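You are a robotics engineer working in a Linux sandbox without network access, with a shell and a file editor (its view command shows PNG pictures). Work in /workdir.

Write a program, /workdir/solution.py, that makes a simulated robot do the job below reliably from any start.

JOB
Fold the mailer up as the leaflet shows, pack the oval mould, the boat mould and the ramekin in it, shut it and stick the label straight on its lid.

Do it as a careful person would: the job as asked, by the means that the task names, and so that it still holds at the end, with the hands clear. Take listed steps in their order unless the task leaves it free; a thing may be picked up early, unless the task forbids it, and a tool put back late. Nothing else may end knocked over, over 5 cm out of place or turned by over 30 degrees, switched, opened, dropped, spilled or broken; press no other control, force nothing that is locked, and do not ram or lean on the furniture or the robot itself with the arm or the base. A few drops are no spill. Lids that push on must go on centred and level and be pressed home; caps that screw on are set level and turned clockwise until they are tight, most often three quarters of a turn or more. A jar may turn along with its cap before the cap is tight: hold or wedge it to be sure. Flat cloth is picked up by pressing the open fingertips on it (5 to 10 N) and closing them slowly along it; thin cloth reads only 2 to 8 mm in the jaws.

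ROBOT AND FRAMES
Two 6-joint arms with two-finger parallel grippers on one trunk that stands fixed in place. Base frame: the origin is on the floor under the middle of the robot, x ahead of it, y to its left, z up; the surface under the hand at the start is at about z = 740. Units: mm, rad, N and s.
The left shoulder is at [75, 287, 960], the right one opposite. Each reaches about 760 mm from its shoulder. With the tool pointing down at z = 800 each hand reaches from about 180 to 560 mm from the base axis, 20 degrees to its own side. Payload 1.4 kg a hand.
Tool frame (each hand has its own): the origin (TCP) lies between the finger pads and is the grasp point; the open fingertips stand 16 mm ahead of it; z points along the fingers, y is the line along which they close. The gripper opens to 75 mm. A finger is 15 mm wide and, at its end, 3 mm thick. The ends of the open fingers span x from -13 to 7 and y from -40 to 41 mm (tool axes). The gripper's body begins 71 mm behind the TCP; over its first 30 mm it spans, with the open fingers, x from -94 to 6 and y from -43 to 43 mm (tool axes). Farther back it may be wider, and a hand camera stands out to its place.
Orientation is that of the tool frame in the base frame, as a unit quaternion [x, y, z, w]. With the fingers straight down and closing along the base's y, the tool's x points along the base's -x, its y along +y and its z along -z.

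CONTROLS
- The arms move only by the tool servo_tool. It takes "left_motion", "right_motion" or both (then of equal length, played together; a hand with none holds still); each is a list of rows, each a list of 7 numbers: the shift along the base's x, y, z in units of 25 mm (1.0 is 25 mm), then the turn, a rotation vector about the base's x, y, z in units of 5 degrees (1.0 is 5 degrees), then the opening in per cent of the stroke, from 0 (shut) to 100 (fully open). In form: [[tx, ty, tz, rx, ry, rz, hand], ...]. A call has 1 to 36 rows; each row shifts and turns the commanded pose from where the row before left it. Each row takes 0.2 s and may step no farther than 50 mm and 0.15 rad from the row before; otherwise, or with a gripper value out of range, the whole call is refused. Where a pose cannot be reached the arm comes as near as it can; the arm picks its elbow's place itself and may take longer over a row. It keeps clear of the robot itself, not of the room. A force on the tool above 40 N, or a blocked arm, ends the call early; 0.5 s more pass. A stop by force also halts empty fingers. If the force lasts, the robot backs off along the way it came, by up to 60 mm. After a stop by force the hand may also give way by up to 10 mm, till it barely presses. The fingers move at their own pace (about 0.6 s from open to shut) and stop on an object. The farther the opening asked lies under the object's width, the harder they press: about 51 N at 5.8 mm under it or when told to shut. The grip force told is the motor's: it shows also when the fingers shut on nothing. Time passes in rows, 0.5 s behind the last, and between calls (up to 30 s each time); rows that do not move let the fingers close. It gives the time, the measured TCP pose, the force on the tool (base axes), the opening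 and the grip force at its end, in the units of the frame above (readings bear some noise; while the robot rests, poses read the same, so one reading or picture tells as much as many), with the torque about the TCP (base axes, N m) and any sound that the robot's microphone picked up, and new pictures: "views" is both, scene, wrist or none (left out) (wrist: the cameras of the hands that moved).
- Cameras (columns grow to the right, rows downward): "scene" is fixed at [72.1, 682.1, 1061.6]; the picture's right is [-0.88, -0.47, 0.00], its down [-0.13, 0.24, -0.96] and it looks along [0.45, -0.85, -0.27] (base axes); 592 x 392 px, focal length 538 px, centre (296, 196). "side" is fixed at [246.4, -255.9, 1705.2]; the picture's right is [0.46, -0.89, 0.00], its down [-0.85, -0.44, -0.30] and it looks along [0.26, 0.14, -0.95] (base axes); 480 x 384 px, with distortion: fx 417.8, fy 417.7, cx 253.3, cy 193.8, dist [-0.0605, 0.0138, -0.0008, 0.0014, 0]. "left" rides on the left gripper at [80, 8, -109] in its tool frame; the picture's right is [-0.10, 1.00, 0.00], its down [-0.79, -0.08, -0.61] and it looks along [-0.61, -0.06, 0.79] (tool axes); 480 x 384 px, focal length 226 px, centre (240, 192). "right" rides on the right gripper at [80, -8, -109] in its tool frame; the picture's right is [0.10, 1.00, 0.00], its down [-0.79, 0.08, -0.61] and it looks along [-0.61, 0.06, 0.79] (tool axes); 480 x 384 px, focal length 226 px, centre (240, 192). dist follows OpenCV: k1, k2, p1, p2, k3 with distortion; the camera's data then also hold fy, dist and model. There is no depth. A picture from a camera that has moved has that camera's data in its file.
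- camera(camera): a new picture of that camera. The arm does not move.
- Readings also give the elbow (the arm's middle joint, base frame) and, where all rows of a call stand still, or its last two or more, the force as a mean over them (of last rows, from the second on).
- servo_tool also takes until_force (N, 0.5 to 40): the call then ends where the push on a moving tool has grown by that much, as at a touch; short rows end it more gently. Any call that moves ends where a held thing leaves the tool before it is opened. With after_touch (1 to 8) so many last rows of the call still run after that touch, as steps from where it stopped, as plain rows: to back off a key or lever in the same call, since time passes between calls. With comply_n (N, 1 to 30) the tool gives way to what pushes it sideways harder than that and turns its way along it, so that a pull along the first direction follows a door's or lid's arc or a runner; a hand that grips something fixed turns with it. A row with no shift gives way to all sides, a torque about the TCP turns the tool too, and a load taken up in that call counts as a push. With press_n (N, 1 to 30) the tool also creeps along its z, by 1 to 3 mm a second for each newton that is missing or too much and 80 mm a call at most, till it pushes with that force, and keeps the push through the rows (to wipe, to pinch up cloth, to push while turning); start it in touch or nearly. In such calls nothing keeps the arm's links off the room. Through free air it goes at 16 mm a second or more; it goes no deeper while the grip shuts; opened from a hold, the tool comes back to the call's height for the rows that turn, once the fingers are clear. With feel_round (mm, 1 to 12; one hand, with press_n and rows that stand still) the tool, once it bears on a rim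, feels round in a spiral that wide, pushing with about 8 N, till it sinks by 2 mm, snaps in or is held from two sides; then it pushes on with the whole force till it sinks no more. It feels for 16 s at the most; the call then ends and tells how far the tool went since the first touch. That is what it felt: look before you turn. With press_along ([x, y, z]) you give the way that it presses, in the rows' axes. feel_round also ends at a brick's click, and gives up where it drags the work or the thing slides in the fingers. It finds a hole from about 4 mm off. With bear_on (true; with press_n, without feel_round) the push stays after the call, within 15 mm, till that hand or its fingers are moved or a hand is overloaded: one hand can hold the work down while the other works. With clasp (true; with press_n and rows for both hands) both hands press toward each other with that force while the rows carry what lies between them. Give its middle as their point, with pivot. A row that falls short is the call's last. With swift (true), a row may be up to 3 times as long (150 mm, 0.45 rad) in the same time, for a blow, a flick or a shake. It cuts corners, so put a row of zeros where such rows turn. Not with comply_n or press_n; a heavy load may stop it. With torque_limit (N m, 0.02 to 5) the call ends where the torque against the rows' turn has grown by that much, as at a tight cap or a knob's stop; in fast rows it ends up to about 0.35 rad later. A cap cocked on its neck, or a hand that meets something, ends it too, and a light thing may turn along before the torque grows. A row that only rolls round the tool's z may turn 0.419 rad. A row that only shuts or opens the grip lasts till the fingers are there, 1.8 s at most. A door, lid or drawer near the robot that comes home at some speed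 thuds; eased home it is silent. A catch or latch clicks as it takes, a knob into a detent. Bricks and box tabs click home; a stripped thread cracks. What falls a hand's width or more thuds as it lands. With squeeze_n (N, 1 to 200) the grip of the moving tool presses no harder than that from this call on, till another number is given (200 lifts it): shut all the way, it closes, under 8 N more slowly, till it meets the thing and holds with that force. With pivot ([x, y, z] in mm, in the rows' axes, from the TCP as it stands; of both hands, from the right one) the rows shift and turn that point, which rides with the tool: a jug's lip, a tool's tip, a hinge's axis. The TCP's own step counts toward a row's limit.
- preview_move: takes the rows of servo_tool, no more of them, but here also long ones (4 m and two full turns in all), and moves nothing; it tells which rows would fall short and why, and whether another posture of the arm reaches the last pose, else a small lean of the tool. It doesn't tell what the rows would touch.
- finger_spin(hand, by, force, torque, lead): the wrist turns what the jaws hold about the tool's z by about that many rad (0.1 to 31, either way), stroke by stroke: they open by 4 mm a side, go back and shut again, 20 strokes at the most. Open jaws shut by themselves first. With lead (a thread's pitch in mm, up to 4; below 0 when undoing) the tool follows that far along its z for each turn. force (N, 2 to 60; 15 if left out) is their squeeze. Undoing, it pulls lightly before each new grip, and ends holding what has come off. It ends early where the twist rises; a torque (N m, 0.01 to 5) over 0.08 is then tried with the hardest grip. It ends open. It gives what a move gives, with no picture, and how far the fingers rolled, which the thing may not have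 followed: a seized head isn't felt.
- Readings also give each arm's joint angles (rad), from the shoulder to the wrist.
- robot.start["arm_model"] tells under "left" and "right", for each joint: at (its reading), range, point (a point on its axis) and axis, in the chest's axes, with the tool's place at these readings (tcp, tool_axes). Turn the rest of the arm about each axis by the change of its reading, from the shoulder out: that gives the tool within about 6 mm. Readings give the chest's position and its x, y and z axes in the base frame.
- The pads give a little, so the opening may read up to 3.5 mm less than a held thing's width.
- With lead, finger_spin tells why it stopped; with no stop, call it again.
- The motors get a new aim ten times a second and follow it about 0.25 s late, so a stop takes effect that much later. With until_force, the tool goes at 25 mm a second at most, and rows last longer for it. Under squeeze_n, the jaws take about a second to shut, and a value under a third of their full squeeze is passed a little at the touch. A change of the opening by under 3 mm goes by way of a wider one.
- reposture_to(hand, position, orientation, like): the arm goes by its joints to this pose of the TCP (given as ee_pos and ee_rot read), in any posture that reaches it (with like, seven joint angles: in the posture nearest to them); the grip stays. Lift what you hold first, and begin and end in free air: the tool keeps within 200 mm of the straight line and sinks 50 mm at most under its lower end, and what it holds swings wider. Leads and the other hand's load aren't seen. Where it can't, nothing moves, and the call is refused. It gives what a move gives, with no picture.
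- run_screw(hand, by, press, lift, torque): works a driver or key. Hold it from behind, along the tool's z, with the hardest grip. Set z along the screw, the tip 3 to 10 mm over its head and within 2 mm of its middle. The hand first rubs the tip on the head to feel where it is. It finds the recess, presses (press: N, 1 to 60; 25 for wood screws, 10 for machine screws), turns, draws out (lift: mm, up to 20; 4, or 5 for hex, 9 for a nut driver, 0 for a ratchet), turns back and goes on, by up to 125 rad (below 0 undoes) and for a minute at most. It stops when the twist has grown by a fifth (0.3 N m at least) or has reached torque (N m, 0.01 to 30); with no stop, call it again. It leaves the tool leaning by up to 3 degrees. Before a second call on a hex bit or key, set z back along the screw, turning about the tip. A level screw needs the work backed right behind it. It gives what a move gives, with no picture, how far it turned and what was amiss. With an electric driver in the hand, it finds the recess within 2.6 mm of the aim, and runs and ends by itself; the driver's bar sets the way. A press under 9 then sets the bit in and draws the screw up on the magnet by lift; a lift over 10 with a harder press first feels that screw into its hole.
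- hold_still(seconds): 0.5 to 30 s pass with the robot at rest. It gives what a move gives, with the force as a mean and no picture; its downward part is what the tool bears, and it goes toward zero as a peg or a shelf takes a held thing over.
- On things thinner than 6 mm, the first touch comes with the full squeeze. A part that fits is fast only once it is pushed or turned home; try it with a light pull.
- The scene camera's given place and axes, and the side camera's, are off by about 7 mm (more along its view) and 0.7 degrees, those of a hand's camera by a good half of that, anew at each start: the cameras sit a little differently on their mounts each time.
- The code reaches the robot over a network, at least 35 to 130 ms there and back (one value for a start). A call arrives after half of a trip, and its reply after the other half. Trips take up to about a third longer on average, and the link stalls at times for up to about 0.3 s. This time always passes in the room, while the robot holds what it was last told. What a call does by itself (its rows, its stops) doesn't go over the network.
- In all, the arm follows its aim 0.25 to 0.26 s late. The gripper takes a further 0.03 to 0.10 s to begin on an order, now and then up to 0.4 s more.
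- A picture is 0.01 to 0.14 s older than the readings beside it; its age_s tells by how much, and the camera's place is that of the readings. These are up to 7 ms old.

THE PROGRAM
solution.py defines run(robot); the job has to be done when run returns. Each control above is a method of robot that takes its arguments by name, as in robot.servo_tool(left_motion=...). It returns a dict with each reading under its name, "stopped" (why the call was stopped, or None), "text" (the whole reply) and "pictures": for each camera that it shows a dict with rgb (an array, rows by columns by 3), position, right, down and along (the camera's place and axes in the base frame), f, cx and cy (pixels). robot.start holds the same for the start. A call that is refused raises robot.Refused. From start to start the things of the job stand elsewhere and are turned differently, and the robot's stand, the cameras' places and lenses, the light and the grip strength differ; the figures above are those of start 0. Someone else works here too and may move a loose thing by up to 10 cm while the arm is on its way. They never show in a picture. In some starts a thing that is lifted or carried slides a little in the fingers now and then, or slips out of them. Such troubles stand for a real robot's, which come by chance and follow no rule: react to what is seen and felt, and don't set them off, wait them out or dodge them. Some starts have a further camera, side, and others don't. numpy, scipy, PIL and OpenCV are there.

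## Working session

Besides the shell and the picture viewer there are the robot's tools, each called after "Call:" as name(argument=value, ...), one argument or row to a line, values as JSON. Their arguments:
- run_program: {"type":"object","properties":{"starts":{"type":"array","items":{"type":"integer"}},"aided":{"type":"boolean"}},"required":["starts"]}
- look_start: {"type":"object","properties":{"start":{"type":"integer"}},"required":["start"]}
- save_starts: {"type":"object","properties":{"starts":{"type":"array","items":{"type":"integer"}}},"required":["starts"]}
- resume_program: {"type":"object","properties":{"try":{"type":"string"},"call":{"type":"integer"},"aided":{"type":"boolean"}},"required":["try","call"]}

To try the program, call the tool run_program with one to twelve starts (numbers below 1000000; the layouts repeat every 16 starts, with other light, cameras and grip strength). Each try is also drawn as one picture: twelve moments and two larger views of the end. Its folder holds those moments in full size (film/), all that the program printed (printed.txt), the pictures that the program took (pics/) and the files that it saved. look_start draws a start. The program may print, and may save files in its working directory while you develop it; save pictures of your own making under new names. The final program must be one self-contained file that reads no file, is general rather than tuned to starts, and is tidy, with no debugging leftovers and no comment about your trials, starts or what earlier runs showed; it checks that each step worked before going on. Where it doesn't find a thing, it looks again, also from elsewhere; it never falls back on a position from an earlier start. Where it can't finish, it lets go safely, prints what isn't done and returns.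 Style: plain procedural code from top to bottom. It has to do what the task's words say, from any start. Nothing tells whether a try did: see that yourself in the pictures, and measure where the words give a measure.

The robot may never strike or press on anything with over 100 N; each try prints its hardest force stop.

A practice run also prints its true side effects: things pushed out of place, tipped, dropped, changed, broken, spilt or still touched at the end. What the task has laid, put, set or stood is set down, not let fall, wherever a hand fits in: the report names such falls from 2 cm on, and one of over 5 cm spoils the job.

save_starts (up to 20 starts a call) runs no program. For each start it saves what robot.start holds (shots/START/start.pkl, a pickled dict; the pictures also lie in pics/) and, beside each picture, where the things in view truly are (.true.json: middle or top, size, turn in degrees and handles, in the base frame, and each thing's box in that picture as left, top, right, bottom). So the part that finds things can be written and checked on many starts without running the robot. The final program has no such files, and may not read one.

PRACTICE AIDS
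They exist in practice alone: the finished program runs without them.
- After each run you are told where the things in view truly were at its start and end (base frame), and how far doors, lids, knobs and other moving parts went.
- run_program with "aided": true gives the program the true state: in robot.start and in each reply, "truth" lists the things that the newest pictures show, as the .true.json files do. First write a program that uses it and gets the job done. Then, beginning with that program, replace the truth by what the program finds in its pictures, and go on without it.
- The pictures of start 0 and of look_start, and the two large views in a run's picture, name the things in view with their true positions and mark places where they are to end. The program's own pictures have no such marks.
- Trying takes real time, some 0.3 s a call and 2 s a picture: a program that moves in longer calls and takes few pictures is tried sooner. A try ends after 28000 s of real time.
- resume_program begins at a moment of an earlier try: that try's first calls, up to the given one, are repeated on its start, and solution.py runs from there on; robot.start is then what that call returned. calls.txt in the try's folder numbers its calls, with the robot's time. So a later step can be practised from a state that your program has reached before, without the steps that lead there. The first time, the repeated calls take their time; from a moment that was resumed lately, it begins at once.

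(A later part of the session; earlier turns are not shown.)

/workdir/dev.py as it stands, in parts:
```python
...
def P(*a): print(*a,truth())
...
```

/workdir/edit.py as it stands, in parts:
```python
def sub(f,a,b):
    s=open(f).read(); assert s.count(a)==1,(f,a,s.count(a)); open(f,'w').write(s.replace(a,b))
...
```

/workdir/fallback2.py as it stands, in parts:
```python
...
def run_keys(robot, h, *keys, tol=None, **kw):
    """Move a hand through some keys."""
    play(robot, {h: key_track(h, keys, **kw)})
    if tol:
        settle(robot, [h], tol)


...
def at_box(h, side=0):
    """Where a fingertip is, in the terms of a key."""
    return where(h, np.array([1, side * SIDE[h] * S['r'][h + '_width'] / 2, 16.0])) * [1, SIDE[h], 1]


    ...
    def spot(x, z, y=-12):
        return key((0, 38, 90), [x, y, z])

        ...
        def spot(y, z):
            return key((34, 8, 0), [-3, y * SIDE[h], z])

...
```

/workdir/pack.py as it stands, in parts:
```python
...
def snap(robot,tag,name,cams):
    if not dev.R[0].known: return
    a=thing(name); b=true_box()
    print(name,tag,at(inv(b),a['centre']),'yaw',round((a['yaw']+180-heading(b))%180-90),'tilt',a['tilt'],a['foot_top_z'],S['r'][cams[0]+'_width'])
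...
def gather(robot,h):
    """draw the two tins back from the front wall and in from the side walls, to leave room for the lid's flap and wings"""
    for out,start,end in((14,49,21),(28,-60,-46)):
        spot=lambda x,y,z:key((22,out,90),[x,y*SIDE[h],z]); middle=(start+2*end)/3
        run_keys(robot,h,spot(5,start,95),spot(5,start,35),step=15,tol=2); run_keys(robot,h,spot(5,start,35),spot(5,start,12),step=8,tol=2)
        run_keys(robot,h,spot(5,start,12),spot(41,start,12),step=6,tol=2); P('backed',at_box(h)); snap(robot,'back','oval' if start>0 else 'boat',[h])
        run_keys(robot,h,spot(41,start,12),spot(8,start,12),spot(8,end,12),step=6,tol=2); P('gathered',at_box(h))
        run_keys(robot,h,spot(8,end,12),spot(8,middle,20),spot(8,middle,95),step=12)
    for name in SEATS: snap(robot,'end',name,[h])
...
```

```bash
cd /workdir && cat lid.py job.py
```

```text
from steps import *
def lidpt(lam,r,d,y):
    """a point r along the lid from its crease and d in front of it, the lid being tipped forward by lam"""
    c,s=cs(lam); return np.array([53-r*s-d*c,y,59.1+r*c-d*s])
def steady(o,down,F=np.zeros(3),p=np.zeros(3)):
    """a row that keeps a holding hand where it took hold, bearing down and taking up the other hand's force F at p"""
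    T=S[o]['held']; return [(T,0,np.r_[[0,0,-down]-F,TIP,np.cross(p-at(T,TIP),-F)])]
def take_lid(robot,o):
    """the box's frame follows this hand from now on, as if the lid that it pinches stood upright"""
    p=at_box(o); S['box']=S['box']@shifted(np.eye(4),[p[0]+S['r'][o+'_width']/2-53.7,0,0])
    anchor(o); S[o].update(rel=inv(S[o]['held'])@S['box'],way=np.zeros(6),F=np.zeros(3)); play(robot,{o:steady(o,4)})
def creep(robot,h,keyat,hinge,first,last,N):
    """bend a panel of the lid step by step with one fingertip, pushing as hard as it takes"""
    o=OTHER[h]; grid=np.linspace(first,last+30,30)
    bearing=lambda p:np.degrees(np.arctan2(-(p-hinge)[0],(p-hinge)[1]))%360
    table=np.unwrap([bearing(keyat(t)[3:6]) for t in grid],period=360); table-=360*(table[0]>180); goal=first
    for i in range(24):
        S['box']=true_pose(o)@S[o]['rel']; p=at_box(h,-1); a=np.interp((bearing(p)+90)%360-90,table,grid)
        P('creep',round(a),'r',round(np.hypot(*(p-hinge)[:2])),'N',round(N,1),p,A(h[0].upper()+'wing','lid'))
        if a>last-5 and goal==last: return
        if i: N=np.clip(N+np.clip((goal-a-4)/8,-1,1),2.5,9)
        goal=min(a+20,last); S[h]['F']=np.zeros(3); tr=[kpose(h,load(keyat(t),keyat(t)[7:]*N),-1) for t in((a+goal)/2,goal,goal)]
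        play(robot,{h:tr,o:[steady(o,4,0.8*F[:3]*[1,1,0],at(T,F[3:]))[0] for T,_,F in tr]})
    raise RuntimeError('a wing of the lid does not bend')
def wingkey(w):
    c,s=cs(w); r=ramp(w,[100,150],[36,33]); d=r*s-ramp(w,[0,45,90,135],[8,6,3,1.5])*c; y=77+r*c+ramp(w,[0,90,150],[0,4,2])*s
    gap=ramp(w,[50,85],[0,d+8]) if w<85 else d+ramp(w,[85,150,175],[8,4,-4])
    return key((0,ramp(w,[80,150],[55,74]),90),lidpt(0,47,d,y),max(gap,0),(-c,-s,0))
def bend_wing(robot,h):
    k=free(wingkey(-28)); o=OTHER[h]
    run_keys(robot,h,key((5,45,80),[30,190,150]),mv(k,0,45,25),k,side=-1,step=20,tol=3); P('at',at_box(h,-1))
    run_keys(robot,h,k,free(wingkey(5)),side=-1)
    creep(robot,h,wingkey,lidpt(0,47,0,77),0,145,2.5)
    play(robot,{h:path(h,[load(wingkey(w),wingkey(w)[7:]*N) for w,N in((145,3),(160,2),(175,0))],side=-1,still=2),o:steady(o,4)}); P('flat',S['r'][h+'_width'],at_box(h))
    run_keys(robot,h,*[free(wingkey(w)) for w in(175,150,120,100)],mv(free(wingkey(100)),0,60,25),side=-1,step=15); P('off',W())
TOP=key((2,35,90),lidpt(0,84,0,42))
def grip_top(robot,h):
    for _ in range(3):
        run_keys(robot,h,key((5,40,70),[30,170,210],60),mv(TOP,0,55,80,60),mv(TOP,w=60),step=20,tol=3)
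        run_keys(robot,h,mv(TOP,w=60),mv(TOP,w=15),TOP,still=3); P('top',at_box(h),S['r'][h+'_width'],W())
        if on_card(h): return
        ungrip_top(robot,h); observe(robot,h)
    raise RuntimeError('the fingers miss the lid')
def ungrip_top(robot,h):
    k=np.r_[TOP[:3],at_box(h),0,0,0,0]
    run_keys(robot,h,k,mv(k,w=30),mv(k,0,55,80,30),key((5,40,70),[20,170,210],30),step=25)
def flappt(lam,f,rho,off,y):
    c,s=cs(f); return lidpt(lam,100.9+rho*c+off*s,rho*s-off*c,y)
def twistkey(lam,f,w=0,rho=14): return key((lam+f,25,90),flappt(lam,f,rho,0,25),w)
def twist_flap(robot,h):
    log=lambda n:P(n,at_box(h),S['r'][h+'_width'],A('flap','lid','back','Lwing','Rwing'))
    f=S['ang'].get('flap',0)
    run_keys(robot,h,mv(twistkey(0,f,50,70),y=35),twistkey(0,f,50),step=20,tol=2)
    run_keys(robot,h,twistkey(0,f,50),twistkey(0,f,15),twistkey(0,f),still=3); log('pinch')
    for a,b in(((0,f),(-15,55+f/2)),((-15,55+f/2),(-35,114))):
        run_keys(robot,h,load(twistkey(*a),(0,0,-2)),load(twistkey(*b),(0,0,-2)),still=4); log(b)
    run_keys(robot,h,twistkey(-35,114),twistkey(-24,88),twistkey(-8,61)); log('back')
    run_keys(robot,h,twistkey(-8,61),twistkey(-8,61,30),mv(twistkey(-8,61,30,75),y=28),step=15); log('off')
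def rearkey(lam,r,back,w,n=0,N=0,f=0):
    c,s=cs(lam+f); cl,sl=cs(lam)
    return key((back,38,90),lidpt(lam,r,-1.5,-12)+[ramp(lam,[0,40],[4,0]),0,0],w,(-N*c-n*cl,0,-N*s-n*sl))
def roofkey(lam,f,n=0):
    r=ramp(f,[60,90,116],[85,80,72]); d=lidpt(lam,r,-1.5,0)-flappt(lam,f,36,1.5,0); N=max(f-58,0)*0.045
    return rearkey(lam,r,np.degrees(np.arctan2(d[2],d[0])),np.linalg.norm(d),(n*85-N*(36+101*cs(f)[0]))/r,N,f)
def shut(robot,h):
    """tip the lid forward with one finger, curl the flap in with the other and press the lid home; tells whether nothing was in the way"""
    log=lambda n:P(n,at_box(h,1),at_box(h,-1),S['r'][h+'_width'],A('flap','lid','back'),at_box(OTHER[h],-1))
    k=rearkey(-24,85,0,75)
    run_keys(robot,h,mv(k,0,55,70),mv(k,0,15,25),k,side=1,step=15,tol=2); log('at')
    run_keys(robot,h,k,rearkey(5,85,-5,75,1),side=1); log('on')
    n=min(2.5,push(robot,h,[rearkey(lam,85,ramp(lam,[5,42],[-5,-18]),75,1) for lam in(5,24,42)],1.5,side=1,most=4.5,slack=5,log='tip')); log(n)
    curl=[rearkey(42,85,-18,75,n),rearkey(42,85,-18,48,n)]+[roofkey(lam,f,n) for lam,f in((42,60),(43,76),(45,92),(48,106),(52,116),(59,116),(67,112))]
    if at_box(h,1)[0]>5 or not steer(robot,h,curl,1,log=log): back_off(robot,h,75); return False
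    keys=[roofkey(67,112,n),rearkey(71,70,15,45,n+1),rearkey(78,70,-8,50,n+2),rearkey(93,72,-15,50,9)]
    for a,b in zip(keys,keys[1:]): run_keys(robot,h,a,b,side=1,step=6); log(b[3:6])
    run_keys(robot,h,rearkey(85,72,-15,50),rearkey(60,72,-10,50),key((10,45,90),[-10,130,170],40),side=1,step=15); log('left')
    return True
STRIP=key((10,45,0),[0,82,64],9.5)
def hold_strip(robot,h,x=0):
    """bear down on top of a side wall, which the lower fingertip first finds by pushing the box a little"""
    feel=key(STRIP[:3],[x,85,50],30); k=mv(STRIP,x); over=mv(k,0,6.5,11)
    for _ in range(3):
        locate(robot,h,60 if S['ang'].get('lid',0)<10 else 300); run_keys(robot,h,key((15,40,0),[-20,170,150],30),mv(feel,0,45,40),mv(feel,y=18),side=1,step=20,tol=1.5)
        run_keys(robot,h,mv(feel,y=18),load(feel,(0,-1,0)),side=1,step=4,still=2); P('felt',at_box(h,1))
        S['box']=shifted(S['box'],bv([0,SIDE[h]*(at_box(h,1)[1]-89.7),0]))
        run_keys(robot,h,mv(over,0,0,2,20),mv(over,0,4,4),over,side=-1,still=2,tol=1); P('over',at_box(h,-1),S['r'][h+'_width'])
        run_keys(robot,h,over,k,load(k,(0,-1,-4)),load(k,(0,-2,-10)),side=-1,step=4,still=2); P('strip',at_box(h,-1),S['r'][h+'_width'])
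        if 55<at_box(h,-1)[2]<69 and at_box(h,-1)[1]<88:
            k[3:6]=at_box(h,-1); run_keys(robot,h,load(k,(0,-2,-10)),load(k,(0,-2.5,-24)),side=-1,still=2); P('strip',at_box(h,-1),S['r'][h+'_ft_force'])
            if at_box(h,-1)[2]>50 and not S['r']['stopped']: return
        let_strip(robot,h); k=mv(STRIP,x)
    raise RuntimeError('the box cannot be held down')
def let_strip(robot,h):
    k=np.r_[STRIP[:3],at_box(h,-1),STRIP[6:]]
    run_keys(robot,h,load(k,(0,0,-10)),mv(k,z=4),mv(k,0,3,8,22),mv(k,0,15,28,22),mv(STRIP,0,60,60,22),side=-1,step=15); run_keys(robot,h,OUT)
def fold_wing(robot,h):
    """fold a wing of the lid, which the other hand holds"""
    observe(robot,h)
    for _ in range(3):
        take_lid(robot,OTHER[h]); bend_wing(robot,h)
        if observe(robot,h,**{'wing'+h[0].upper():93})<15: mark('wing'+h[0].upper()); return
    raise RuntimeError('a wing of the lid does not stay in')
def fold_wings(robot):
    locate(robot,R); grip_top(robot,R); fold_wing(robot,L)
    ungrip_top(robot,R); run_keys(robot,R,OUT); locate(robot,L); grip_top(robot,L); fold_wing(robot,R); ungrip_top(robot,L)
OVER=key((10,35,80),[45,150,235],50)
def bend_flap(robot,h):
    """bend the tuck flap till it stays at about sixty degrees"""
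    for _ in range(3):
        run_keys(robot,h,OUT,OVER,step=25); twist_flap(robot,h); run_keys(robot,h,key((30,30,80),[-40,150,220]),step=25); short=observe(robot,h,flap=58)
        if short<25: mark('flap'); return
        S['ang']['flap']=max(58-short,0)
    raise RuntimeError('the tuck flap does not stay bent')
def reopen(robot,h):
    """push a lid that has sprung half open back till it stands upright"""
    spot=lambda x,z,y=-12:key((0,38,90),[x,y,z])
    run_keys(robot,h,OUT,spot(-105,160,130),spot(-105,160),spot(-105,82),step=20)
    run_keys(robot,h,spot(-105,82),spot(-70,85),*[load(spot(*p),(1.5,0,0)) for p in((-35,110),(5,135),(42,150))],step=10); P('reopened',at_box(h),A('flap','lid','back'))
    run_keys(robot,h,spot(42,150),spot(-35,150),spot(-35,160,130),OUT,step=20); S['ang']['lid']=0; P('off',A('flap','lid','back'))
def gaping():
    """tells whether the moulds show within the outline of the shut box in the latest view of it"""
    v=tinted(S['view']); _,_,ang,C=S['fit']
    return v['grey'][cv2.erode(silhouette(C,ang),np.ones((7,7)))>v['mask']].mean()>0.015
def stays_shut(robot):
    """tells whether the lid is home, if need be after another push"""
    for h in(R,L,R,L):
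        short=observe(robot,h,lid=90,flap=90,wingL=90,wingR=90,back=88)
        if gaping(): return False
        if short<12: return True
        above=key((10,35,90),[-30,0,150]); run_keys(robot,h,OUT,above,step=25); press(robot,h,above[:3],above[3:5],10,z=60); run_keys(robot,h,mv(above,z=-80),above,OUT,step=25)
    return False
def shut_lid(robot):
    for again,x in enumerate((0,-14,0,-22)):
        hold_strip(robot,L,x); observe(robot,R); mark('strip')
        if again: reopen(robot,R)
        bend_flap(robot,R); run_keys(robot,R,OUT,mv(OVER,35,w=25),step=25); pressed=shut(robot,R); let_strip(robot,L)
        if pressed and stays_shut(robot): mark('shut'); return
        S['ang'].update(lid=55 if pressed else 20,flap=50)
    raise RuntimeError('the lid does not stay shut')
from label import *
STEPS=[(prepare,'finding the things'),(prefold,'bending the front wall'),(fold_walls,'front and back wall'),(fold_ears,'the four ears'),(fold_sides,'the side walls'),(pack_moulds,'packing'),(fold_wings,"the lid's wings"),(shut_lid,'shutting the lid'),(stick_label,'the label')]
def let_go(robot):
    for h in HANDS:
        if S[h].get('load'): travel(robot,h,raised(S[h]['taken'],35)); go(robot,h,S[h]['taken'],step=5,learn=False); release(robot,h,PINCH)
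        elif tip(h)[2]<TABLE+170: back_off(robot,h,max(S[h]['grip'],25))
def withdraw(robot):
    for h in HANDS:
        if 'table' in S: travel(robot,h,rest(h))
def run(robot):
    S.clear(); begin(robot.start)
    for k,(step,_) in enumerate(STEPS):
        try: step(robot); mark('_'+step.__name__)
        except (RuntimeError,np.linalg.LinAlgError,robot.Refused) as trouble:
            report(f"Stopped: {trouble}. Not done: {', '.join(name for _,name in STEPS[k:])}.")
            print(__import__('traceback').format_exc())
            with suppress(RuntimeError,robot.Refused): let_go(robot)
            break
    else: report('The mailer is folded, packed, shut and labelled.')
    with suppress(RuntimeError,robot.Refused): withdraw(robot)
def report(text): print('REPORT',text)
from contextlib import suppress
```

```bash
cd /workdir && cat runs/112_start88/out.txt | cut -c1-220 | tail -30; cat t49.py; python3 t49.py 112; grep -h " end " runs/110_start88/out.txt | cut -c1-200; grep -h " off " runs/110_start88/out.txt | grep -E "oval|boat|ramekin" | cut -c1-200
```

```text
499 backed [40.6 47.5 12.9] Lbear=89 Lfear=89 Linner=90 Louter=90 Ltop=90 back=91 front=86 lid=-5 @[393.0, -28.0, 741.0] 0 t0
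499 oval back [ 7. 50. 12.] yaw 7 tilt 0 [743.0, 761.0] 0.0
501 gathered [ 8.  19.5 11.7] Rinner=85 Router=90 @[393.0, -28.0, 741.0] 0 t0
511 backed [ 43.5 -64.4  15.1] Rbear=89 Rfear=89 Rtop=94 @[397.0, -29.0, 741.0] 2 t0
511 boat back [  8.  -58.3  12. ] yaw 2 tilt 1 [743.0, 760.0] 0.0
514 gathered [  7.7 -46.6  11.3]  @[397.0, -29.0, 741.0] 2 t0
515 oval end [ 5.7 48.8 12. ] yaw 17 tilt 0 [743.0, 762.0] 0.0
515 boat end [ -4.5 -42.9  11. ] yaw 2 tilt 0 [743.0, 760.0] 0.0
515 ramekin end [14.9 -2.5 14. ] yaw -41 tilt 0 [743.0, 765.0] 0.0
516 MARK end
516 END real 33 cpu 1 sim 908.2
import glob,re,sys,numpy as np
from job import *
for f in sorted(glob.glob('runs/%s*/out.txt'%sys.argv[1])):
    o={}
    for l in open(f):
        m=re.match(r'\d+ (oval|boat|ramekin) (off|end) \[(.*?)\] yaw (-?\d+) tilt (\d+)',l)
        if m:
            x,y,z=map(float,m[3].split()); P_=at(planar(x,y,int(m[4])),mould_points(m[1])[:72]); lo,hi=P_.min(0),P_.max(0)
            o[m[1],m[2]]=f'{lo[0]:4.0f}..{hi[0]:3.0f} y{lo[1]:4.0f}..{hi[1]:3.0f} a{int(m[4]):3d}' if m[1]!='ramekin' else f'{x:3.0f} {y:3.0f}'
    print(f[5:16],*[o.get((n,t),'')+' |' for n in SEATS for t in("end",)])
112_start88  -34.. 45 y  20.. 77 a 17 |  -45.. 36 y -60..-26 a  2 |  15  -2 |
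510 oval end [-5. 44. 12.] yaw 5 tilt 0 [743.0, 762.0] 0.0
510 boat end [  2. -47.  11.] yaw -18 tilt 0 [743.0, 760.0] 0.0
510 ramekin end [16. -4. 14.] yaw -34 tilt 0 [743.0, 765.0] 0.0
691 end [ -1.9 -21.1  59. ] yaw 0 3 [797.0, 801.0] tip [ -44.3 -191.8  190.8] [ 40.2  38.6 172.7] [385. -36.]
406 oval off [-4. 49. 12.] yaw 5 tilt 0 [743.0, 762.0] 16.0
452 boat off [  7. -59.  11.] yaw 1 tilt 0 [743.0, 760.0] 15.9
488 ramekin off [16. -4. 14.] yaw -34 tilt 0 [743.0, 765.0] 10.9
```

View /workdir/runs/112_start88/film.png

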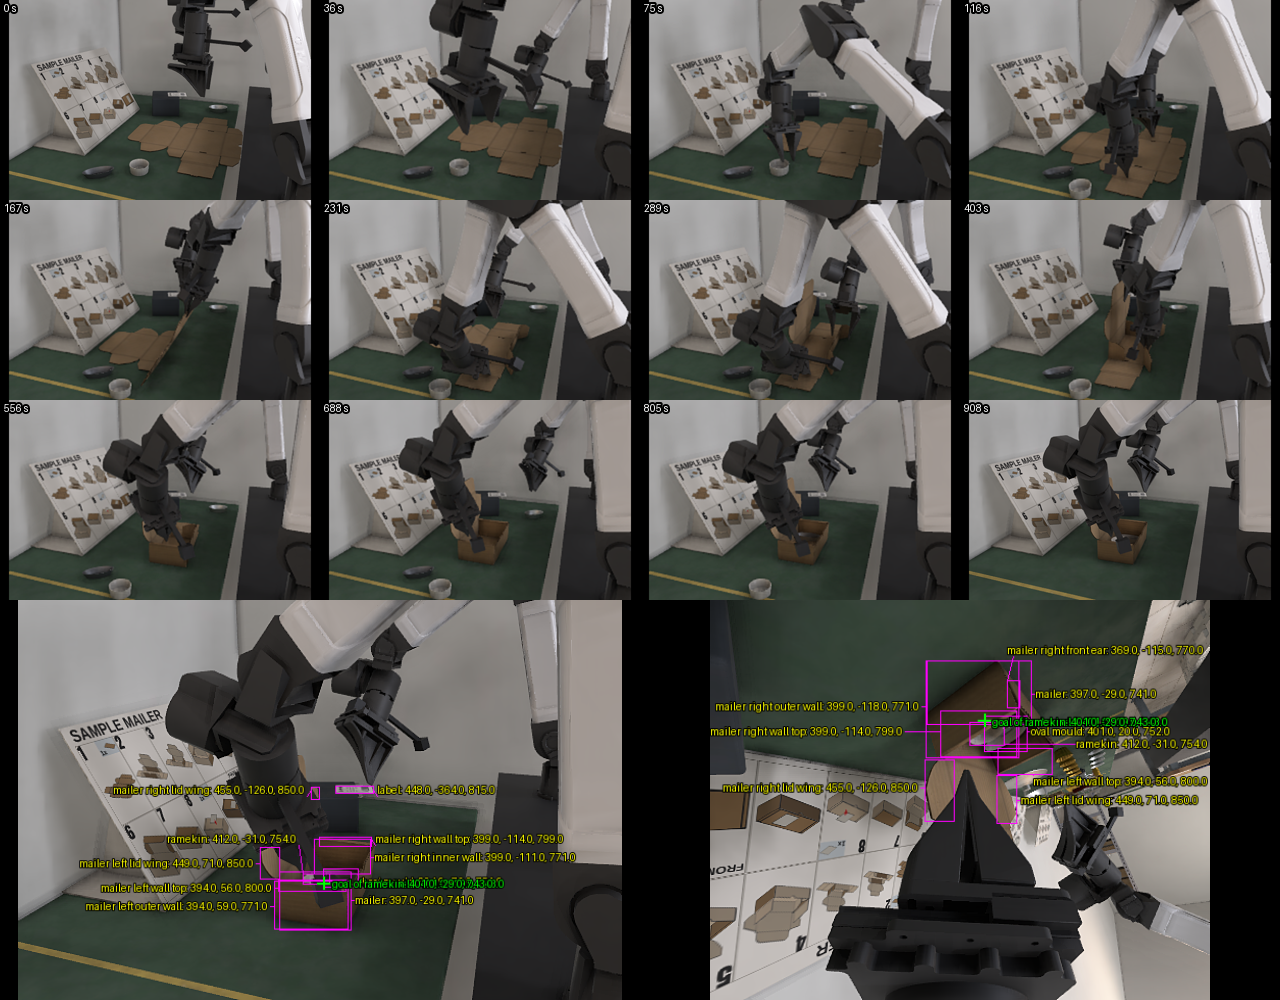

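```bash
cd /workdir && cat edit.py && python3 - <<'E'
from edit import sub
sub('pack.py',"((14,49,21),(28,-60,-46))","((14,49,24),(28,-62,-54))")
sub('pack.py',"spot(5,start,12),spot(41,start,12),step=6,tol=2)","spot(5,start,12),spot(39,start,12),step=6,tol=2)")
sub('pack.py',"run_keys(robot,h,spot(41,start,12),spot(8,start,12),spot(8,end,12),step=6,tol=2); P('gathered',at_box(h))","run_keys(robot,h,spot(39,start,12),spot(14,start,12),spot(14,end,12),step=6,tol=2); P('gathered',at_box(h)); snap(robot,'in','oval' if start>0 else 'boat',[h]); snap(robot,'in','ramekin',[h])")
sub('pack.py',"spot(8,end,12),spot(8,middle,20),spot(8,middle,95)","spot(14,end,12),spot(12,middle,20),spot(8,middle,95)")
E
cat dev.py
```

```text
def sub(f,a,b):
    s=open(f).read(); assert s.count(a)==1,(f,a,s.count(a)); open(f,'w').write(s.replace(a,b))
def block(f,first,nxt,new):
    s=open(f).read(); i=s.index(first); j=s.index(nxt,i+1) if nxt else len(s); open(f,'w').write(s[:i]+new+s[j:])
import sys,pickle,os,builtins,time,traceback
import numpy as np, devlog, core
np.set_printoptions(precision=1,suppress=True,linewidth=200)
R=[None]; SEEN={}
def short(n): return n[7:].replace('left ','L').replace('right ','R').replace('front ear','fear').replace('back ear','bear').replace(' wall','').replace('wall ','').replace('lid wing','wing').replace('tuck ','')
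def truth():
    t=R[0].last.get('truth') or []
    return ' '.join(f"{short(a['name'])}={a['now']:.0f}" for a in sorted(t,key=lambda a:short(a['name'])) if 'now' in a and abs(SEEN.get(a['name'],0)-a['now'])>1.5 and not SEEN.update({a['name']:a['now']}))+' '+' '.join(f"@{a['centre']} {a['yaw']+90:.0f} t{a['tilt']}" for a in t if a['name']=='mailer')
def P(*a): print(*a,truth())
def mark(name):
    pickle.dump((R[0].n,{k:v for k,v in core.S.items() if k not in('views','view')}),open(f'mark_{name}.pkl','wb')); print('MARK',name)
def launch(robot,fn,resume=None):
    robot=devlog.Proxy(robot); R[0]=robot; f=open('out.txt','w'); t0=time.time()
    builtins.print=lambda *a,**k:(f.write(' '.join(map(str,(robot.n,)+a))+'\n'),f.flush())
    for m in list(sys.modules.values()):
        if getattr(m,'__file__','') and str(m.__file__).startswith('/workdir/') and hasattr(m,'mark'): m.mark=mark; m.note=P
    watch()
    if resume:
        robot.n,s=pickle.load(open(resume,'rb')); core.S.update(s)
    else: core.begin(robot.start)
    try: fn(robot)
    except Exception: print(traceback.format_exc())
    mark('end'); print('END real',round(time.time()-t0),'cpu',round(time.process_time()),'sim',robot.last.get('time_s'))
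def watch():
    import room
    play=core.play
    def watched(robot,tracks,*a,**k):
        if 'first' in core.S:
            for h,t in tracks.items():
                q=core.joints(h); least={}
                for T,w,F in t[::2]+t[-1:]:
                    q=core.ik(h,T,q)[0]
                    for n,g in room.room_gap(h,q,w,6,True).items(): least[n]=min(least.get(n,99),g)
                near={n:g for n,g in least.items() if g<6 and n not in('box','lid','table')}
                if near: print('NEAR',h,near)
        return play(robot,tracks,*a,**k)
    for m in list(sys.modules.values()):
        if str(getattr(m,'__file__','')).startswith('/workdir/') and getattr(m,'play',None) is play: m.play=watched
```

Call:
resume_program(
  try="110_start88",
  call=494,
  aided=true,
)

```text
start 88: the program ran to its end; ended at 899 s after 15 calls; force stops 0; side effects: none; picture: runs/113_start88/film.png
truly, at the start (base frame, mm): mailer middle [275.0, -117.0, 741.0], turned -90.0 degrees; oval mould middle [281.0, -426.0, 749.0], turned -66.0 degrees; mailer inside top [279.0, -117.0, 743.0], turned -90.0 degrees; boat mould middle [511.0, 170.0, 748.0], turned 128.0 degrees; ramekin middle [419.0, 116.0, 751.0], turned -2.0 degrees; label middle [448.0, -364.0, 815.0], turned -71.0 degrees; mailer left outer wall middle [275.0, 1.0, 741.0], turned to -0.0 degrees (shut 90.0, open 0.0); mailer left wall top middle [275.0, 33.0, 741.0], turned to -0.0 degrees (shut 90.0, open 0.0); mailer left inner wall middle [275.0, 65.0, 741.0], turned to -0.0 degrees (shut 90.0, open 0.0); mailer left front ear middle [196.0, -10.0, 741.0], turned to -0.0 degrees (shut 90.0, open 0.0); mailer left back ear middle [354.0, -9.0, 741.0], turned to 0.0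 degrees (shut 90.0, open 0.0); mailer front wall middle [195.0, -117.0, 741.0], turned to -0.0 degrees (shut 90.0, open 0.0); mailer back wall middle [356.0, -116.0, 741.0], turned to -0.0 degrees (shut 90.0, open 0.0); mailer left lid wing middle [435.0, -18.0, 741.0], turned to 0.0 degrees (shut 90.0, open 0.0); mailer right outer wall middle [276.0, -234.0, 741.0], turned to -0.0 degrees (shut 90.0, open 0.0); mailer right back ear middle [355.0, -224.0, 741.0], turned to 0.0 degrees (shut 90.0, open 0.0)
truly, at the end (base frame, mm): mailer middle [395.0, -28.0, 741.0], turned -89.0 degrees; oval mould middle [403.0, 15.0, 752.0], turned -84.0 degrees; mailer inside top [399.0, -28.0, 743.0], turned -89.0 degrees; boat mould middle [404.0, -83.0, 751.0], turned 92.0 degrees; ramekin middle [413.0, -36.0, 754.0], turned -120.0 degrees; label middle [448.0, -364.0, 815.0], turned -71.0 degrees; mailer right lid wing middle [452.0, -125.0, 850.0], turned to 0.1 degrees (shut 90.0, open 0.0); mailer left lid wing middle [448.0, 71.0, 850.0], turned to -1.3 degrees (shut 90.0, open 0.0); mailer right wall top middle [397.0, -113.0, 799.0], turned to 94.2 degrees (shut 90.0, open 0.0); mailer left wall top middle [393.0, 57.0, 800.0], turned to 89.8 degrees (shut 90.0, open 0.0); mailer right outer wall middle [397.0, -117.0, 771.0], turned to 89.5 degrees (shut 90.0, open 0.0); mailer right inner wall middle [397.0, -110.0, 771.0], turned to 85.1 degrees (shut 90.0, open 0.0); mailer left outer wall middle [393.0, 60.0, 771.0], turned to 89.5 degrees (shut 90.0, open 0.0); mailer left front ear middle [362.0, 56.0, 770.0], turned to 89.4 degrees (shut 90.0, open 0.0); mailer left inner wall middle [393.0, 53.0, 771.0], turned to 89.5 degrees (shut 90.0, open 0.0);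 fluted gold cup middle [344.0, 300.0, 753.0], turned -128.0 degrees
truly, parts that move: mailer left outer wall turns from 90 (shut) to 0 (open) degrees: -0 at the start, -0 to 89.5 on the way, 89.5 at the end; mailer left wall top turns from 90 (shut) to 0 (open) degrees: -0 at the start, -0 to 89.8 on the way, 89.8 at the end; mailer left inner wall turns from 90 (shut) to 0 (open) degrees: -0 at the start, -0 to 89.5 on the way, 89.5 at the end; mailer left front ear turns from 90 (shut) to 0 (open) degrees: -0 at the start, -0 to 89.4 on the way, 89.4 at the end; mailer left back ear turns from 90 (shut) to 0 (open) degrees: 0 at the start, 0 to 0 on the way, 0 at the end; mailer front wall turns from 90 (shut) to 0 (open) degrees: -0 at the start, -0 to 86.4 on the way, 86.4 at the end; mailer back wall turns from 90 (shut) to 0 (open) degrees: -0 at the start, -0 to 90.6 on the way, 90.6 at the end; mailer left lid wing turns from 90 (shut) to 0 (open) degrees: 0 at the start, -1.3 to 0 on the way, -1.3 at the end
```

```bash
cd /workdir; cat runs/113_start88/out.txt | cut -c1-160 | tail -30; python3 t49.py 113
```

```text
498 backed [38.5 47.3 11.8] Lfear=89 Linner=90 Louter=90 Ltop=90 Rinner=85 back=91 front=86 lid=-5 @[393.0, -28.0, 741.0] 0 t0
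498 oval back [ 6. 51. 12.] yaw 7 tilt 0 [743.0, 761.0] 0.0
499 gathered [15.5 25.1 11.8] Router=90 @[393.0, -28.0, 741.0] 0 t0
499 oval in [ 9. 43. 14.] yaw 4 tilt 5 [742.0, 766.0] 0.0
499 ramekin in [18. -8. 14.] yaw -31 tilt 0 [743.0, 765.0] 0.0
505 backed [ 37.5 -62.4  12. ] Rfear=89 Rtop=94 @[395.0, -28.0, 741.0] 1 t0
505 boat back [  9.  -59.2  11. ] yaw 0 tilt 0 [743.0, 760.0] 0.0
507 gathered [ 15.1 -55.3  12.5]  @[395.0, -28.0, 741.0] 1 t0
507 boat in [  8.  -55.1  11. ] yaw 1 tilt 0 [743.0, 760.0] 0.0
507 ramekin in [17.9 -8.3 14. ] yaw -31 tilt 0 [743.0, 765.0] 0.0
508 oval end [ 8.7 42.9 12. ] yaw 5 tilt 0 [743.0, 762.0] 0.0
508 boat end [  8.  -55.1  11. ] yaw 1 tilt 0 [743.0, 760.0] 0.0
508 ramekin end [17.9 -8.3 14. ] yaw -31 tilt 0 [743.0, 765.0] 0.0
509 MARK end
509 END real 21 cpu 1 sim 898.7
113_start88  -32.. 49 y  16.. 70 a  5 |  -33.. 49 y -72..-38 a  1 |  18  -8 |
```

```bash
cd /workdir && sed -i 's/(28,-62,-54)/(28,-62,-51.5)/' pack.py && cat seen.py label.py && for d in runs/110_start*; do grep -B4 "MARK shut" $d/out.txt | grep -v MARK | tail -2 | cut -c1-250; done
```

```text
from ops import *
from room import *
import pickle
VIEW=key((18,18,45),[-50,100,130])
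OUT=key((10,40,45),[-20,190,130])
def brownness(rgb):
    a=balanced(rgb); return np.minimum(a[...,0]-a[...,2],4*(a[...,0]-a[...,1]))
def fit_box(v,B,ang):
    """the box's pose that matches its outline in a picture: the share of the outline that does, the pose, the folds and the camera in the box's frame"""
    names=NAMES[1:]; start=np.array([ang.get(n,0.) for n in names]); x=np.zeros(9+len(names))
    spread=np.r_[8,8,4,[0.3]*3,[1.5]*3,[7 if ang.get(n) else 3 for n in names]]; moved=lambda x:B@pose(rotv([0,0,np.radians(x[2])]),[x[0],x[1],0])
    model=lambda x:(frames(dict(zip(names,start+x[9:]))),inv(moved(x))@nudge(v['C'],x[3:9]))
    for reach in(18,14,10,7,5,3,2,2):
        m=match_edges(v,*model(x),reach); w=2/reach/np.sqrt(1+(edge_gaps(*model(x),m)/(reach/3))**2)
        x=solve(lambda x:np.r_[edge_gaps(*model(x),m)*w,x/spread],x,1,0.01)
    return (np.abs(edge_gaps(*model(x),m))<1).sum()/max(m[4],60),moved(x),dict(zip(names,start+x[9:])),model(x)[1]
def search_box(v,B,ang):
    """poses far and wide round B at which the box would cover the card in the picture"""
    F=frames(ang)[SAMP[::5,0].astype(int)]; P=np.einsum('ijk,ik->ij',F[:,:3,:2],SAMP[::5,1:3]-4*SAMP[::5,3:5])+F[:,:3,3]
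    card=np.where(v['mask']>0,0.6,colours(v['rgb'])[0]); g=np.stack(np.meshgrid(*[np.arange(-120,121,10.)]*2,[0]),-1).reshape(-1,1,3); found=[]
    for a in range(-30,31,10):
        u=proj(v['C'],at(B@turned(a),P)+g); score=map_coordinates(card,[u[...,1],u[...,0]],order=0,cval=0.6).mean(1)
        found.append((score.max(),shifted(B@turned(a),g[score.argmax(),0])))
    return [B for _,B in sorted(found,key=lambda f:-f[0])[:3]]
def sight_box(v):
    """the best fit of the box in a picture, first where it was last and then round about"""
    v['f']=brownness(v['rgb']); fit=fit_box(v,S['box'],S['ang'])
    if fit[0]>0.65: return fit
    other=max((fit_box(v,B,S['ang']) for B in search_box(v,S['box'],S['ang'])),key=lambda f:f[0])
    return other if other[0]>fit[0]+0.1 else fit
def silhouette(C,ang):
    mask=np.zeros((384,480),np.uint8)
    draw_hulls(mask,C,[at(T,np.c_[poly,np.full(len(poly),THICK/2)]) for T,poly in zip(frames(ang),POLY)]); return mask
def fold_seen(v,fit,name):
    """a panel's angle: as fitted, unless card shows where it would stand at a smaller one"""
    _,_,ang,C=fit; votes=np.where(colours(v['rgb'])[0],1,-2)*(cv2.dilate(silhouette(C,ang),np.ones((7,7)))|v['mask']==0)
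    return max([(100,ang[name])]+[((votes*silhouette(C,{**ang,name:a})).sum(),a) for a in np.arange(-60,ang[name],5.)])[1]
def apart(A_,B):
    """how far two poses of the box differ at its sides"""
    return np.linalg.norm(at(A_,[[0,100,0],[0,-100,0]])-at(B,[[0,100,0],[0,-100,0]]),axis=1).max()
def observe(robot,h,slack=0,**folded):
    """look at the box with a free hand and note its pose, if that differs by more than slack; tells how far the named panels fall short of their angles"""
    S['ang'].update(folded); run_keys(robot,h,OUT,step=25,still=0); before=S['box']
    for k in(VIEW,mv(VIEW,0,30,70),mv(VIEW,-20,80,110)):
        run_keys(robot,h,k); v=look(robot,h); fit=sight_box(v)
        if fit[0]>0.35: break
    audit(robot,v,fit,folded)
    if fit[0]<=0.35: raise RuntimeError('the mailer is not to be seen')
    far=apart(fit[1],before); S.update(view=v,fit=fit)
    if far>30: go(robot,h,raised(S[h]['aim'],120))
    if far>slack: S['box']=fit[1]
    run_keys(robot,h,*[mv(OUT,z=120)]*int(far>30),OUT,step=25,still=0)
    return max([a-fold_seen(v,fit,name) for name,a in folded.items()],default=0)
def audit(robot,v,fit,folded):
    share,B,ang,_=fit; d=inv(S['box'])@B; out=dict(v=v,B0=S['box'],a0=dict(S['ang']),folded=folded); text=''
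    if dev.R[0].known and 'G' in S:
        Bt=S['G']@true_box(); e=inv(Bt)@B; out.update(B=Bt,ang=angles()); text=f"err {e[:2,3]} {heading(e):.1f} "
    print('obs',v['h'],round(share,2),'moved',d[:2,3],round(heading(d),1),text,*[f'{n}={fold_seen(v,fit,n):.0f}' for n in folded],*[f'{n}~{a:.0f}' for n,a in ang.items() if abs(a-S['ang'].get(n,0))>9])
    pickle.dump(out,open(f'obs{dev.R[0].n:03d}.pkl','wb'))
from pre import *
def pinch_pose(B,x,z,y=0):
    """the tool's pose for a flat pinch at the near end of a label that lies along B's x"""
    Rm=rotv([0,np.radians(36),0])@tool(S['skew'],90,-90,[0,0,0])[:3,:3]; return B@pose(Rm,np.array([x,y,z])-Rm@TIP)
def label_place(): return S['box']@shifted(np.eye(4),[0,-17.5,61])
def arc(a): return pinch_pose(label_place(),26-57*cs(a)[0],57*cs(a)[1]+6)
def tell(name):
    if not dev.R[0].known: return
    a=thing('label'); b=true_box(); print(name,at(inv(b),a['centre']),'yaw',round(a['yaw']+90-heading(b)),a['tilt'],a['foot_top_z'],'tip',where(R),where(L),b[:2,3])
def keep(v,name,B):
    im=v['rgb'].copy()
    for u in proj(v['C'],at(B,np.c_[label_outline()[0],np.zeros(48)])): cv2.circle(im,tuple(np.int32(u+0.5)),0,(255,0,0),-1)
    cv2.imwrite(name+'.png',im[...,::-1]); pickle.dump((v,B),open(name+'.pkl','wb'))
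def seek_label(robot):
    for dist in(230,290):
        for T in lookouts(R,S['label'][:3,3],dist):
            travel(robot,R,T,75); B=find_label(look(robot,R))
            if B is not None: S['label']=B; return
    raise RuntimeError('the label is not to be seen')
def take_label(robot):
    """pinch the end of the label that stands out of the feeder and peel the label off"""
    for _ in range(3):
        seek_label(robot); B=S['label']; travel(robot,R,pinch_pose(B,-75,70,10),24); go(robot,R,pinch_pose(B,-62,18,8),step=15)
        B=fit_label(look(robot,R),B,(9,5,4,2,2))
        if B is None: go(robot,R,pinch_pose(S['label'],-75,70,10)); print('no refit'); continue
        print('refit',(inv(S['label'])@B)[:3,3],heading(inv(S['label'])@B))
        go(robot,R,pinch_pose(B,-44,5),step=10,tol=1.5); go(robot,R,pinch_pose(B,-29,4),step=5,tol=1); jaw(robot,R,0)
        go(robot,R,pinch_pose(B,-27,20),pinch_pose(B,-28,45),pinch_pose(B,-40,80),step=6); go(robot,R,pinch_pose(B,-85,80),step=15); tell('taken')
        if fit_label(look(robot,R),B) is None: return
        jaw(robot,R,24)
    raise RuntimeError('the label does not come off the feeder')
ABOVE=key((-4,20,90),[40,40,170])
def see_label(robot,due,least):
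    """where the left hand's camera sees the label, in the frame where it is due"""
    v=look(robot,L); keep(v,'held' if least<0.5 else 'stuck',due); seen=fit_label(v,due,(20,14,9,5,3,2),least,0.15)
    if seen is not None: d=inv(due)@seen; return shifted(turned(np.degrees(np.arctan2(-d[0,1],d[1,1]))),[d[0,3],d[1,3],0])
def lay_label(robot):
    """touch the label's far end to the lid, roll the rest down, and draw the fingers out while the other hand pins it"""
    held=inv(pinch_pose(np.eye(4),0,0))@pose(rotv([0,np.radians(36),0]),[0,0,0])@shifted(np.eye(4),[29,0,0]); a=(-4,28,90); aside=key(a,[40,130,140])
    observe(robot,L,slack=9); run_keys(robot,L,OUT,aside); travel(robot,R,raised(arc(38),45)); go(robot,R,raised(arc(38),14),step=12,tol=1); tell('over')
    run_keys(robot,L,aside,ABOVE,step=25); slip=see_label(robot,true_pose(R)@held,0.3); trim=np.eye(4)
    if slip is not None: print('trim',slip[:2,3],heading(slip)); slip[:2,3]-=np.clip(slip[:2,3],-5,5); trim=held@inv(slip)@inv(held)
    go(robot,R,raised(arc(38),10)@trim,step=5,tol=1); go(robot,R,*[arc(t)@trim for t in(38,28,16,4)],step=4); tell('laid')
    press(robot,L,a,[25,-20],14,z=60); jaw(robot,R,8); T=S[R]['aim']
    go(robot,R,shifted(T,bv([-24,0,0])),step=2); tell('out'); run_keys(robot,L,key(a,[25,-20,60]),key(a,[28,-20,85]),ABOVE,aside,step=20)
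    go(robot,R,shifted(T,bv([-35,-30,45])),step=15); travel(robot,R,rest(R)); run_keys(robot,L,aside,ABOVE,key(a,[15,-20,85]),step=25)
    for x in(9,-9,-28):
        run_keys(robot,L,key(a,[at_box(L)[0],-20,72]),key(a,[x,-20,72]),key(a,[x,-20,60]),key(a,[x,-20,60],0,(0,0,-9)),step=6,still=2)
    run_keys(robot,L,key(a,[-28,-20,75]),ABOVE,step=20); off=see_label(robot,label_place(),0.6); tell('end')
    run_keys(robot,L,ABOVE,aside,step=25)
    if off is None: raise RuntimeError('the label is not seen on the lid')
    print('label',off[:2,3],heading(off))
    if np.abs(off[:2,3]).max()>20 or abs(heading(off))>10: raise RuntimeError('the label has stuck askew')
def stick_label(robot):
    for skew in(-30,-26,-22):
        S['skew']=skew
        if reach(R,shifted(arc(38),[0,25,14])) is not None: break
    print('skew',skew)
    take_label(robot); mark('label'); lay_label(robot)
648 STOP stopped in row 7 (left hand): the held thing left the tool; the commanded pose is now the 
654 obs right 0.57 moved [-0.6 -0.9] -0.3 err [-2.5 -2.7] 0.8  lid=89 flap=90 wingL=91 wingR=90 back=82 outerL~80
657 STOP stopped in row 6 (left hand): the held thing left the tool; the commanded pose is now the 
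663 obs right 0.56 moved [-1.7 -0.6] -1.0 err [-0.9 -0.7] 0.0  lid=88 flap=90 wingL=91 wingR=90 back=83 outerL~78
672 left [-10.6 127.9 171. ] [-50.4 128.3 163.8] 40.4 flap=88.2 lid=91.2 back=91.3 [-3.3 84.9 57.6] back=91 @[398.0, -8.0, 741.0] -2 t0
678 obs right 0.59 moved [0.1 1. ] -0.1 err [-1.1 -1.1] -0.4  lid=89 flap=90 wingL=91 wingR=90 back=82 outerL~78
627 STOP stopped in row 8 (left hand): the held thing left the tool; the commanded pose is now the 
633 obs right 0.54 moved [-0.1 -1.3] -0.5 err [-1. -3.] 0.1  lid=82 flap=89 wingL=91 wingR=90 back=85
710 left [-13.9 126.5 169.9] [-53.5 126.9 163.1] 40.2 flap=89.6 lid=89.7 back=91.3 [-21.4  82.5  56.2] back=91 lid=90 @[377.0, -4.0, 741.0] 3 t0
716 obs right 0.58 moved [-4.4 -2.7] -0.8 err [-1.1  0.2] -0.9  lid=89 flap=90 wingL=91 wingR=90 back=82 outerL~78
616 left [ -9.2 127.2 172.1] [-48.7 127.5 165.1] 40.1 flap=88.2 lid=91.2 back=91.3 [-2.3 87.1 54.7]  @[386.0, -41.0, 741.0] 0 t0
622 obs right 0.59 moved [-0.2 -1.3] -0.3 err [-0.9 -1.6] -0.3  lid=88 flap=90 wingL=91 wingR=90 back=83 outerL~80
656 left [ -9.7 128.1 174.3] [-48.7 128.3 167.2] 39.7 flap=88.2 lid=91.2 back=91.3 [-5.5 87.8 53.7] back=91 @[400.0, -40.0, 741.0] 0 t0
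662 obs right 0.58 moved [-0.1 -0.5] 0.0 err [-1.4 -1.2] 0.2  lid=89 flap=90 wingL=91 wingR=90 back=83 outerL~80
621 left [ -7.9 129.8 169.3] [-47.1 129.6 161.6] 40.0 flap=88.2 lid=91.3 back=91.3 [ 0.3 86.5 57.8]  @[374.0, 34.0, 741.0] 2 t0
627 obs right 0.57 moved [ 0.5 -2.7] 0.9 err [-2.5 -2.7] 0.5  lid=88 flap=90 wingL=91 wingR=90 back=82 outerL~80
632 left [-14.5 127.7 169.7] [-54.2 128.1 163.2] 40.2 flap=88.2 lid=91.2 back=91.3 [-5.6 85.1 55. ] back=91 @[386.0, -37.0, 741.0] -2 t0
638 obs right 0.6 moved [-2.9 -1.5] -0.8 err [-3.4 -3.5] -0.5  lid=88 flap=90 wingL=91 wingR=90 back=84 outerL~80
657 left [-10.9 125.7 169.9] [-50.7 126.2 162.9] 40.4 flap=88.2 lid=91.2 back=91.3 [-6.1 85.  54.2] back=91 @[389.0, -46.0, 741.0] -1 t0
663 obs right 0.56 moved [-0.7 -1.6] -0.3 err [-1.1 -3.4] 0.1  lid=82 flap=88 wingL=91 wingR=90 back=84 outerL~80
609 left [-12.2 126.9 171. ] [-52.1 127.4 163.9] 40.5 flap=88.4 lid=91.0 back=91.3 [-5.  82.9 57.3] back=91 @[395.0, 7.0, 741.0] -1 t0
615 obs right 0.56 moved [-0.8 -0.3] -0.6 err [0.7 0.4] 0.4  lid=88 flap=90 wingL=91 wingR=90 back=83 outerL~77
603 left [-11.2 127.8 171.6] [-51.  128.1 164.9] 40.3 flap=89.9 lid=89.4 back=91.3 [-6.6 84.2 55.6] back=91 flap=90 lid=89 @[393.0, 9.0, 741.0] -2 t0
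609 obs right 0.54 moved [-3.1 -1.8] -2.1 err [ 0.7 -1.9] 0.2  lid=87 flap=90 wingL=91 wingR=90 back=85
```

```bash
cd /workdir && for d in runs/110_start* runs/109_start*; do grep -B1 -E "^[0-9]+ left \[" $d/out.txt | grep -v "^--" | grep -vE "^[0-9]+ left" | cut -c1-130; done; cat x3.py; cat devlog.py; sed -n 1,200p runs/111_start101/calls.txt | grep -n -i "stop" | head; grep -n -i "stop\|force" runs/111_start101/calls.txt | head -5 | cut -c1-200; wc -l runs/111_start101/calls.txt; tail -3 runs/111_start101/calls.txt | cut -c1-200
```

```text
646 [-19.  -12.   56.8] [-22.9  -9.4  64.1] [-69.6  -9.4  78.2] 48.7 flap=88.1 lid=91.4 back~85.1 [-0.3 86.3 56.9]  @[381.0, 0.0, 
655 [-19.  -12.   56.8] [-39.2  -4.3  60.9] [-85.2  -5.2  77.8] 49.0 flap=87.8 lid=91.6 back~91.3 [-1.3 83.6 59.1]  @[394.0, 6.0, 
671 [-19.  -12.   56.8] [-37.2  -3.8  61.4] [-82.7  -4.7  78.4] 48.6 flap=88.1 lid=91.4 back~85.1 [-3.1 85.2 57.2]  @[398.0, -8.0,
625 [-19.  -12.   56.8] [-35.   -3.6  57.8] [-81.5  -4.5  74. ] 49.2 flap=88.1 lid=91.4 back~91.3 [ 0.2 85.  55.7] flap=88 lid=91 
709 [-19.  -12.   56.8] [-37.2  -5.2  60.1] [-83.   -6.   76.2] 48.6 flap=88.1 lid=91.4 back~85.0 [-21.4  82.5  56.2]  @[377.0, -4
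615 [-19.  -12.   56.8] [-38.2  -2.2  62.1] [-84.7  -3.4  79.2] 49.5 flap=88.1 lid=91.4 back~91.3 [-2.3 87.2 54.6]  @[386.0, -41.0
655 [-19.  -12.   56.8] [-39.3  -3.6  60.2] [-84.8  -4.8  77.3] 48.6 flap=88.1 lid=91.4 back~85.1 [-5.5 87.8 53.7]  @[400.0, -40.0
620 [-19.  -12.   56.8] [-34.   -2.3  61. ] [-80.1  -3.3  76.4] 48.6 flap=88.1 lid=91.4 back~91.3 [ 0.7 86.9 58.1]  @[374.0, 34.0,
631 [-19.  -12.   56.8] [-25.1 -12.5  63.2] [-72.6 -12.8  78.7] 50.0 flap=88.0 lid=91.4 back~85.1 [-5.4 85.3 54.7] Rtop=92 flap=88
656 [-19.  -12.   56.8] [-38.8  -3.9  60.7] [-84.4  -4.6  76.7] 48.3 flap=88.1 lid=91.4 back~85.1 [-5.9 85.2 54. ]  @[389.0, -46.0
608 [-19.  -12.   56.8] [-36.7  -5.7  61.5] [-82.4  -6.6  78.1] 48.7 flap=88.1 lid=91.4 back~85.0 [-5.  83.  57.3]  @[395.0, 7.0, 
602 [-19.  -12.   56.8] [-41.1  -1.7  59.5] [-86.9  -2.8  76.6] 48.9 flap=88.1 lid=91.4 back~85.1 [-6.6 84.2 55.6]  @[393.0, 9.0, 
"""dev: whole job with forced troubles in some starts"""
import os,job,lid,pre,steps
from job import *
def once(mod,name,f):
    old=getattr(mod,name)
    def new(*a,**k): setattr(mod,name,old); print('FORCED',name); return f(old,*a,**k)
    setattr(mod,name,new)
def bad_shut(old,robot,h):
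    k=rearkey(-24,85,0,75); run_keys(robot,h,mv(k,0,55,70),mv(k,0,15,25),k,side=1,step=15,tol=2)
    run_keys(robot,h,k,*[rearkey(l,80,-18,75,2) for l in(5,24,42,60,75,88)],side=1); P('bad',A('flap','lid','back'))
    run_keys(robot,h,rearkey(85,72,-15,50),rearkey(50,72,-10,50),key((10,45,90),[-10,130,170],40),side=1,step=15); return True
def run(robot):
    s=int(os.getcwd().split('start')[1])
    if s%3==0: once(lid,'shut',bad_shut)
    if s%6==1: once(pre,'observe',lambda old,*a,**k:old(*a,**k)+20)
    if s%6==2: once(steps,'sweep_ear',lambda old,*a,**k:old(*a,**k) and False)
    job.run(robot)
import pickle, copy
class Proxy:
    def __init__(s,robot,state=None):
        s._r=robot; s.start=robot.start; s.Refused=robot.Refused; s._f=open('log.pkl','wb'); s.n=0; s.known={}; s.tag=''; s.last=robot.start
        s._dump('start',{},robot.start)
    def _dump(s,name,kw,r):
        s.known.update({a['name']:a for a in r.get('truth') or []})
        pickle.dump(dict(n=s.n,name=name,kw=kw,r=r,tag=s.tag),s._f); s._f.flush()
    def __getattr__(s,name):
        f=getattr(s._r,name)
        def call(**kw):
            r=f(**kw); s.n+=1; s._dump(name,kw,r); s.last=r; return r
        return call
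def load(path):
    out=[]
    with open(path+'/log.pkl','rb') as f:
        while True:
            try: out.append(pickle.load(f))
            except EOFError: return out
396 runs/111_start101/calls.txt
394 650.4 s servo_tool
395 653.0 s servo_tool
396 657.0 s servo_tool
```

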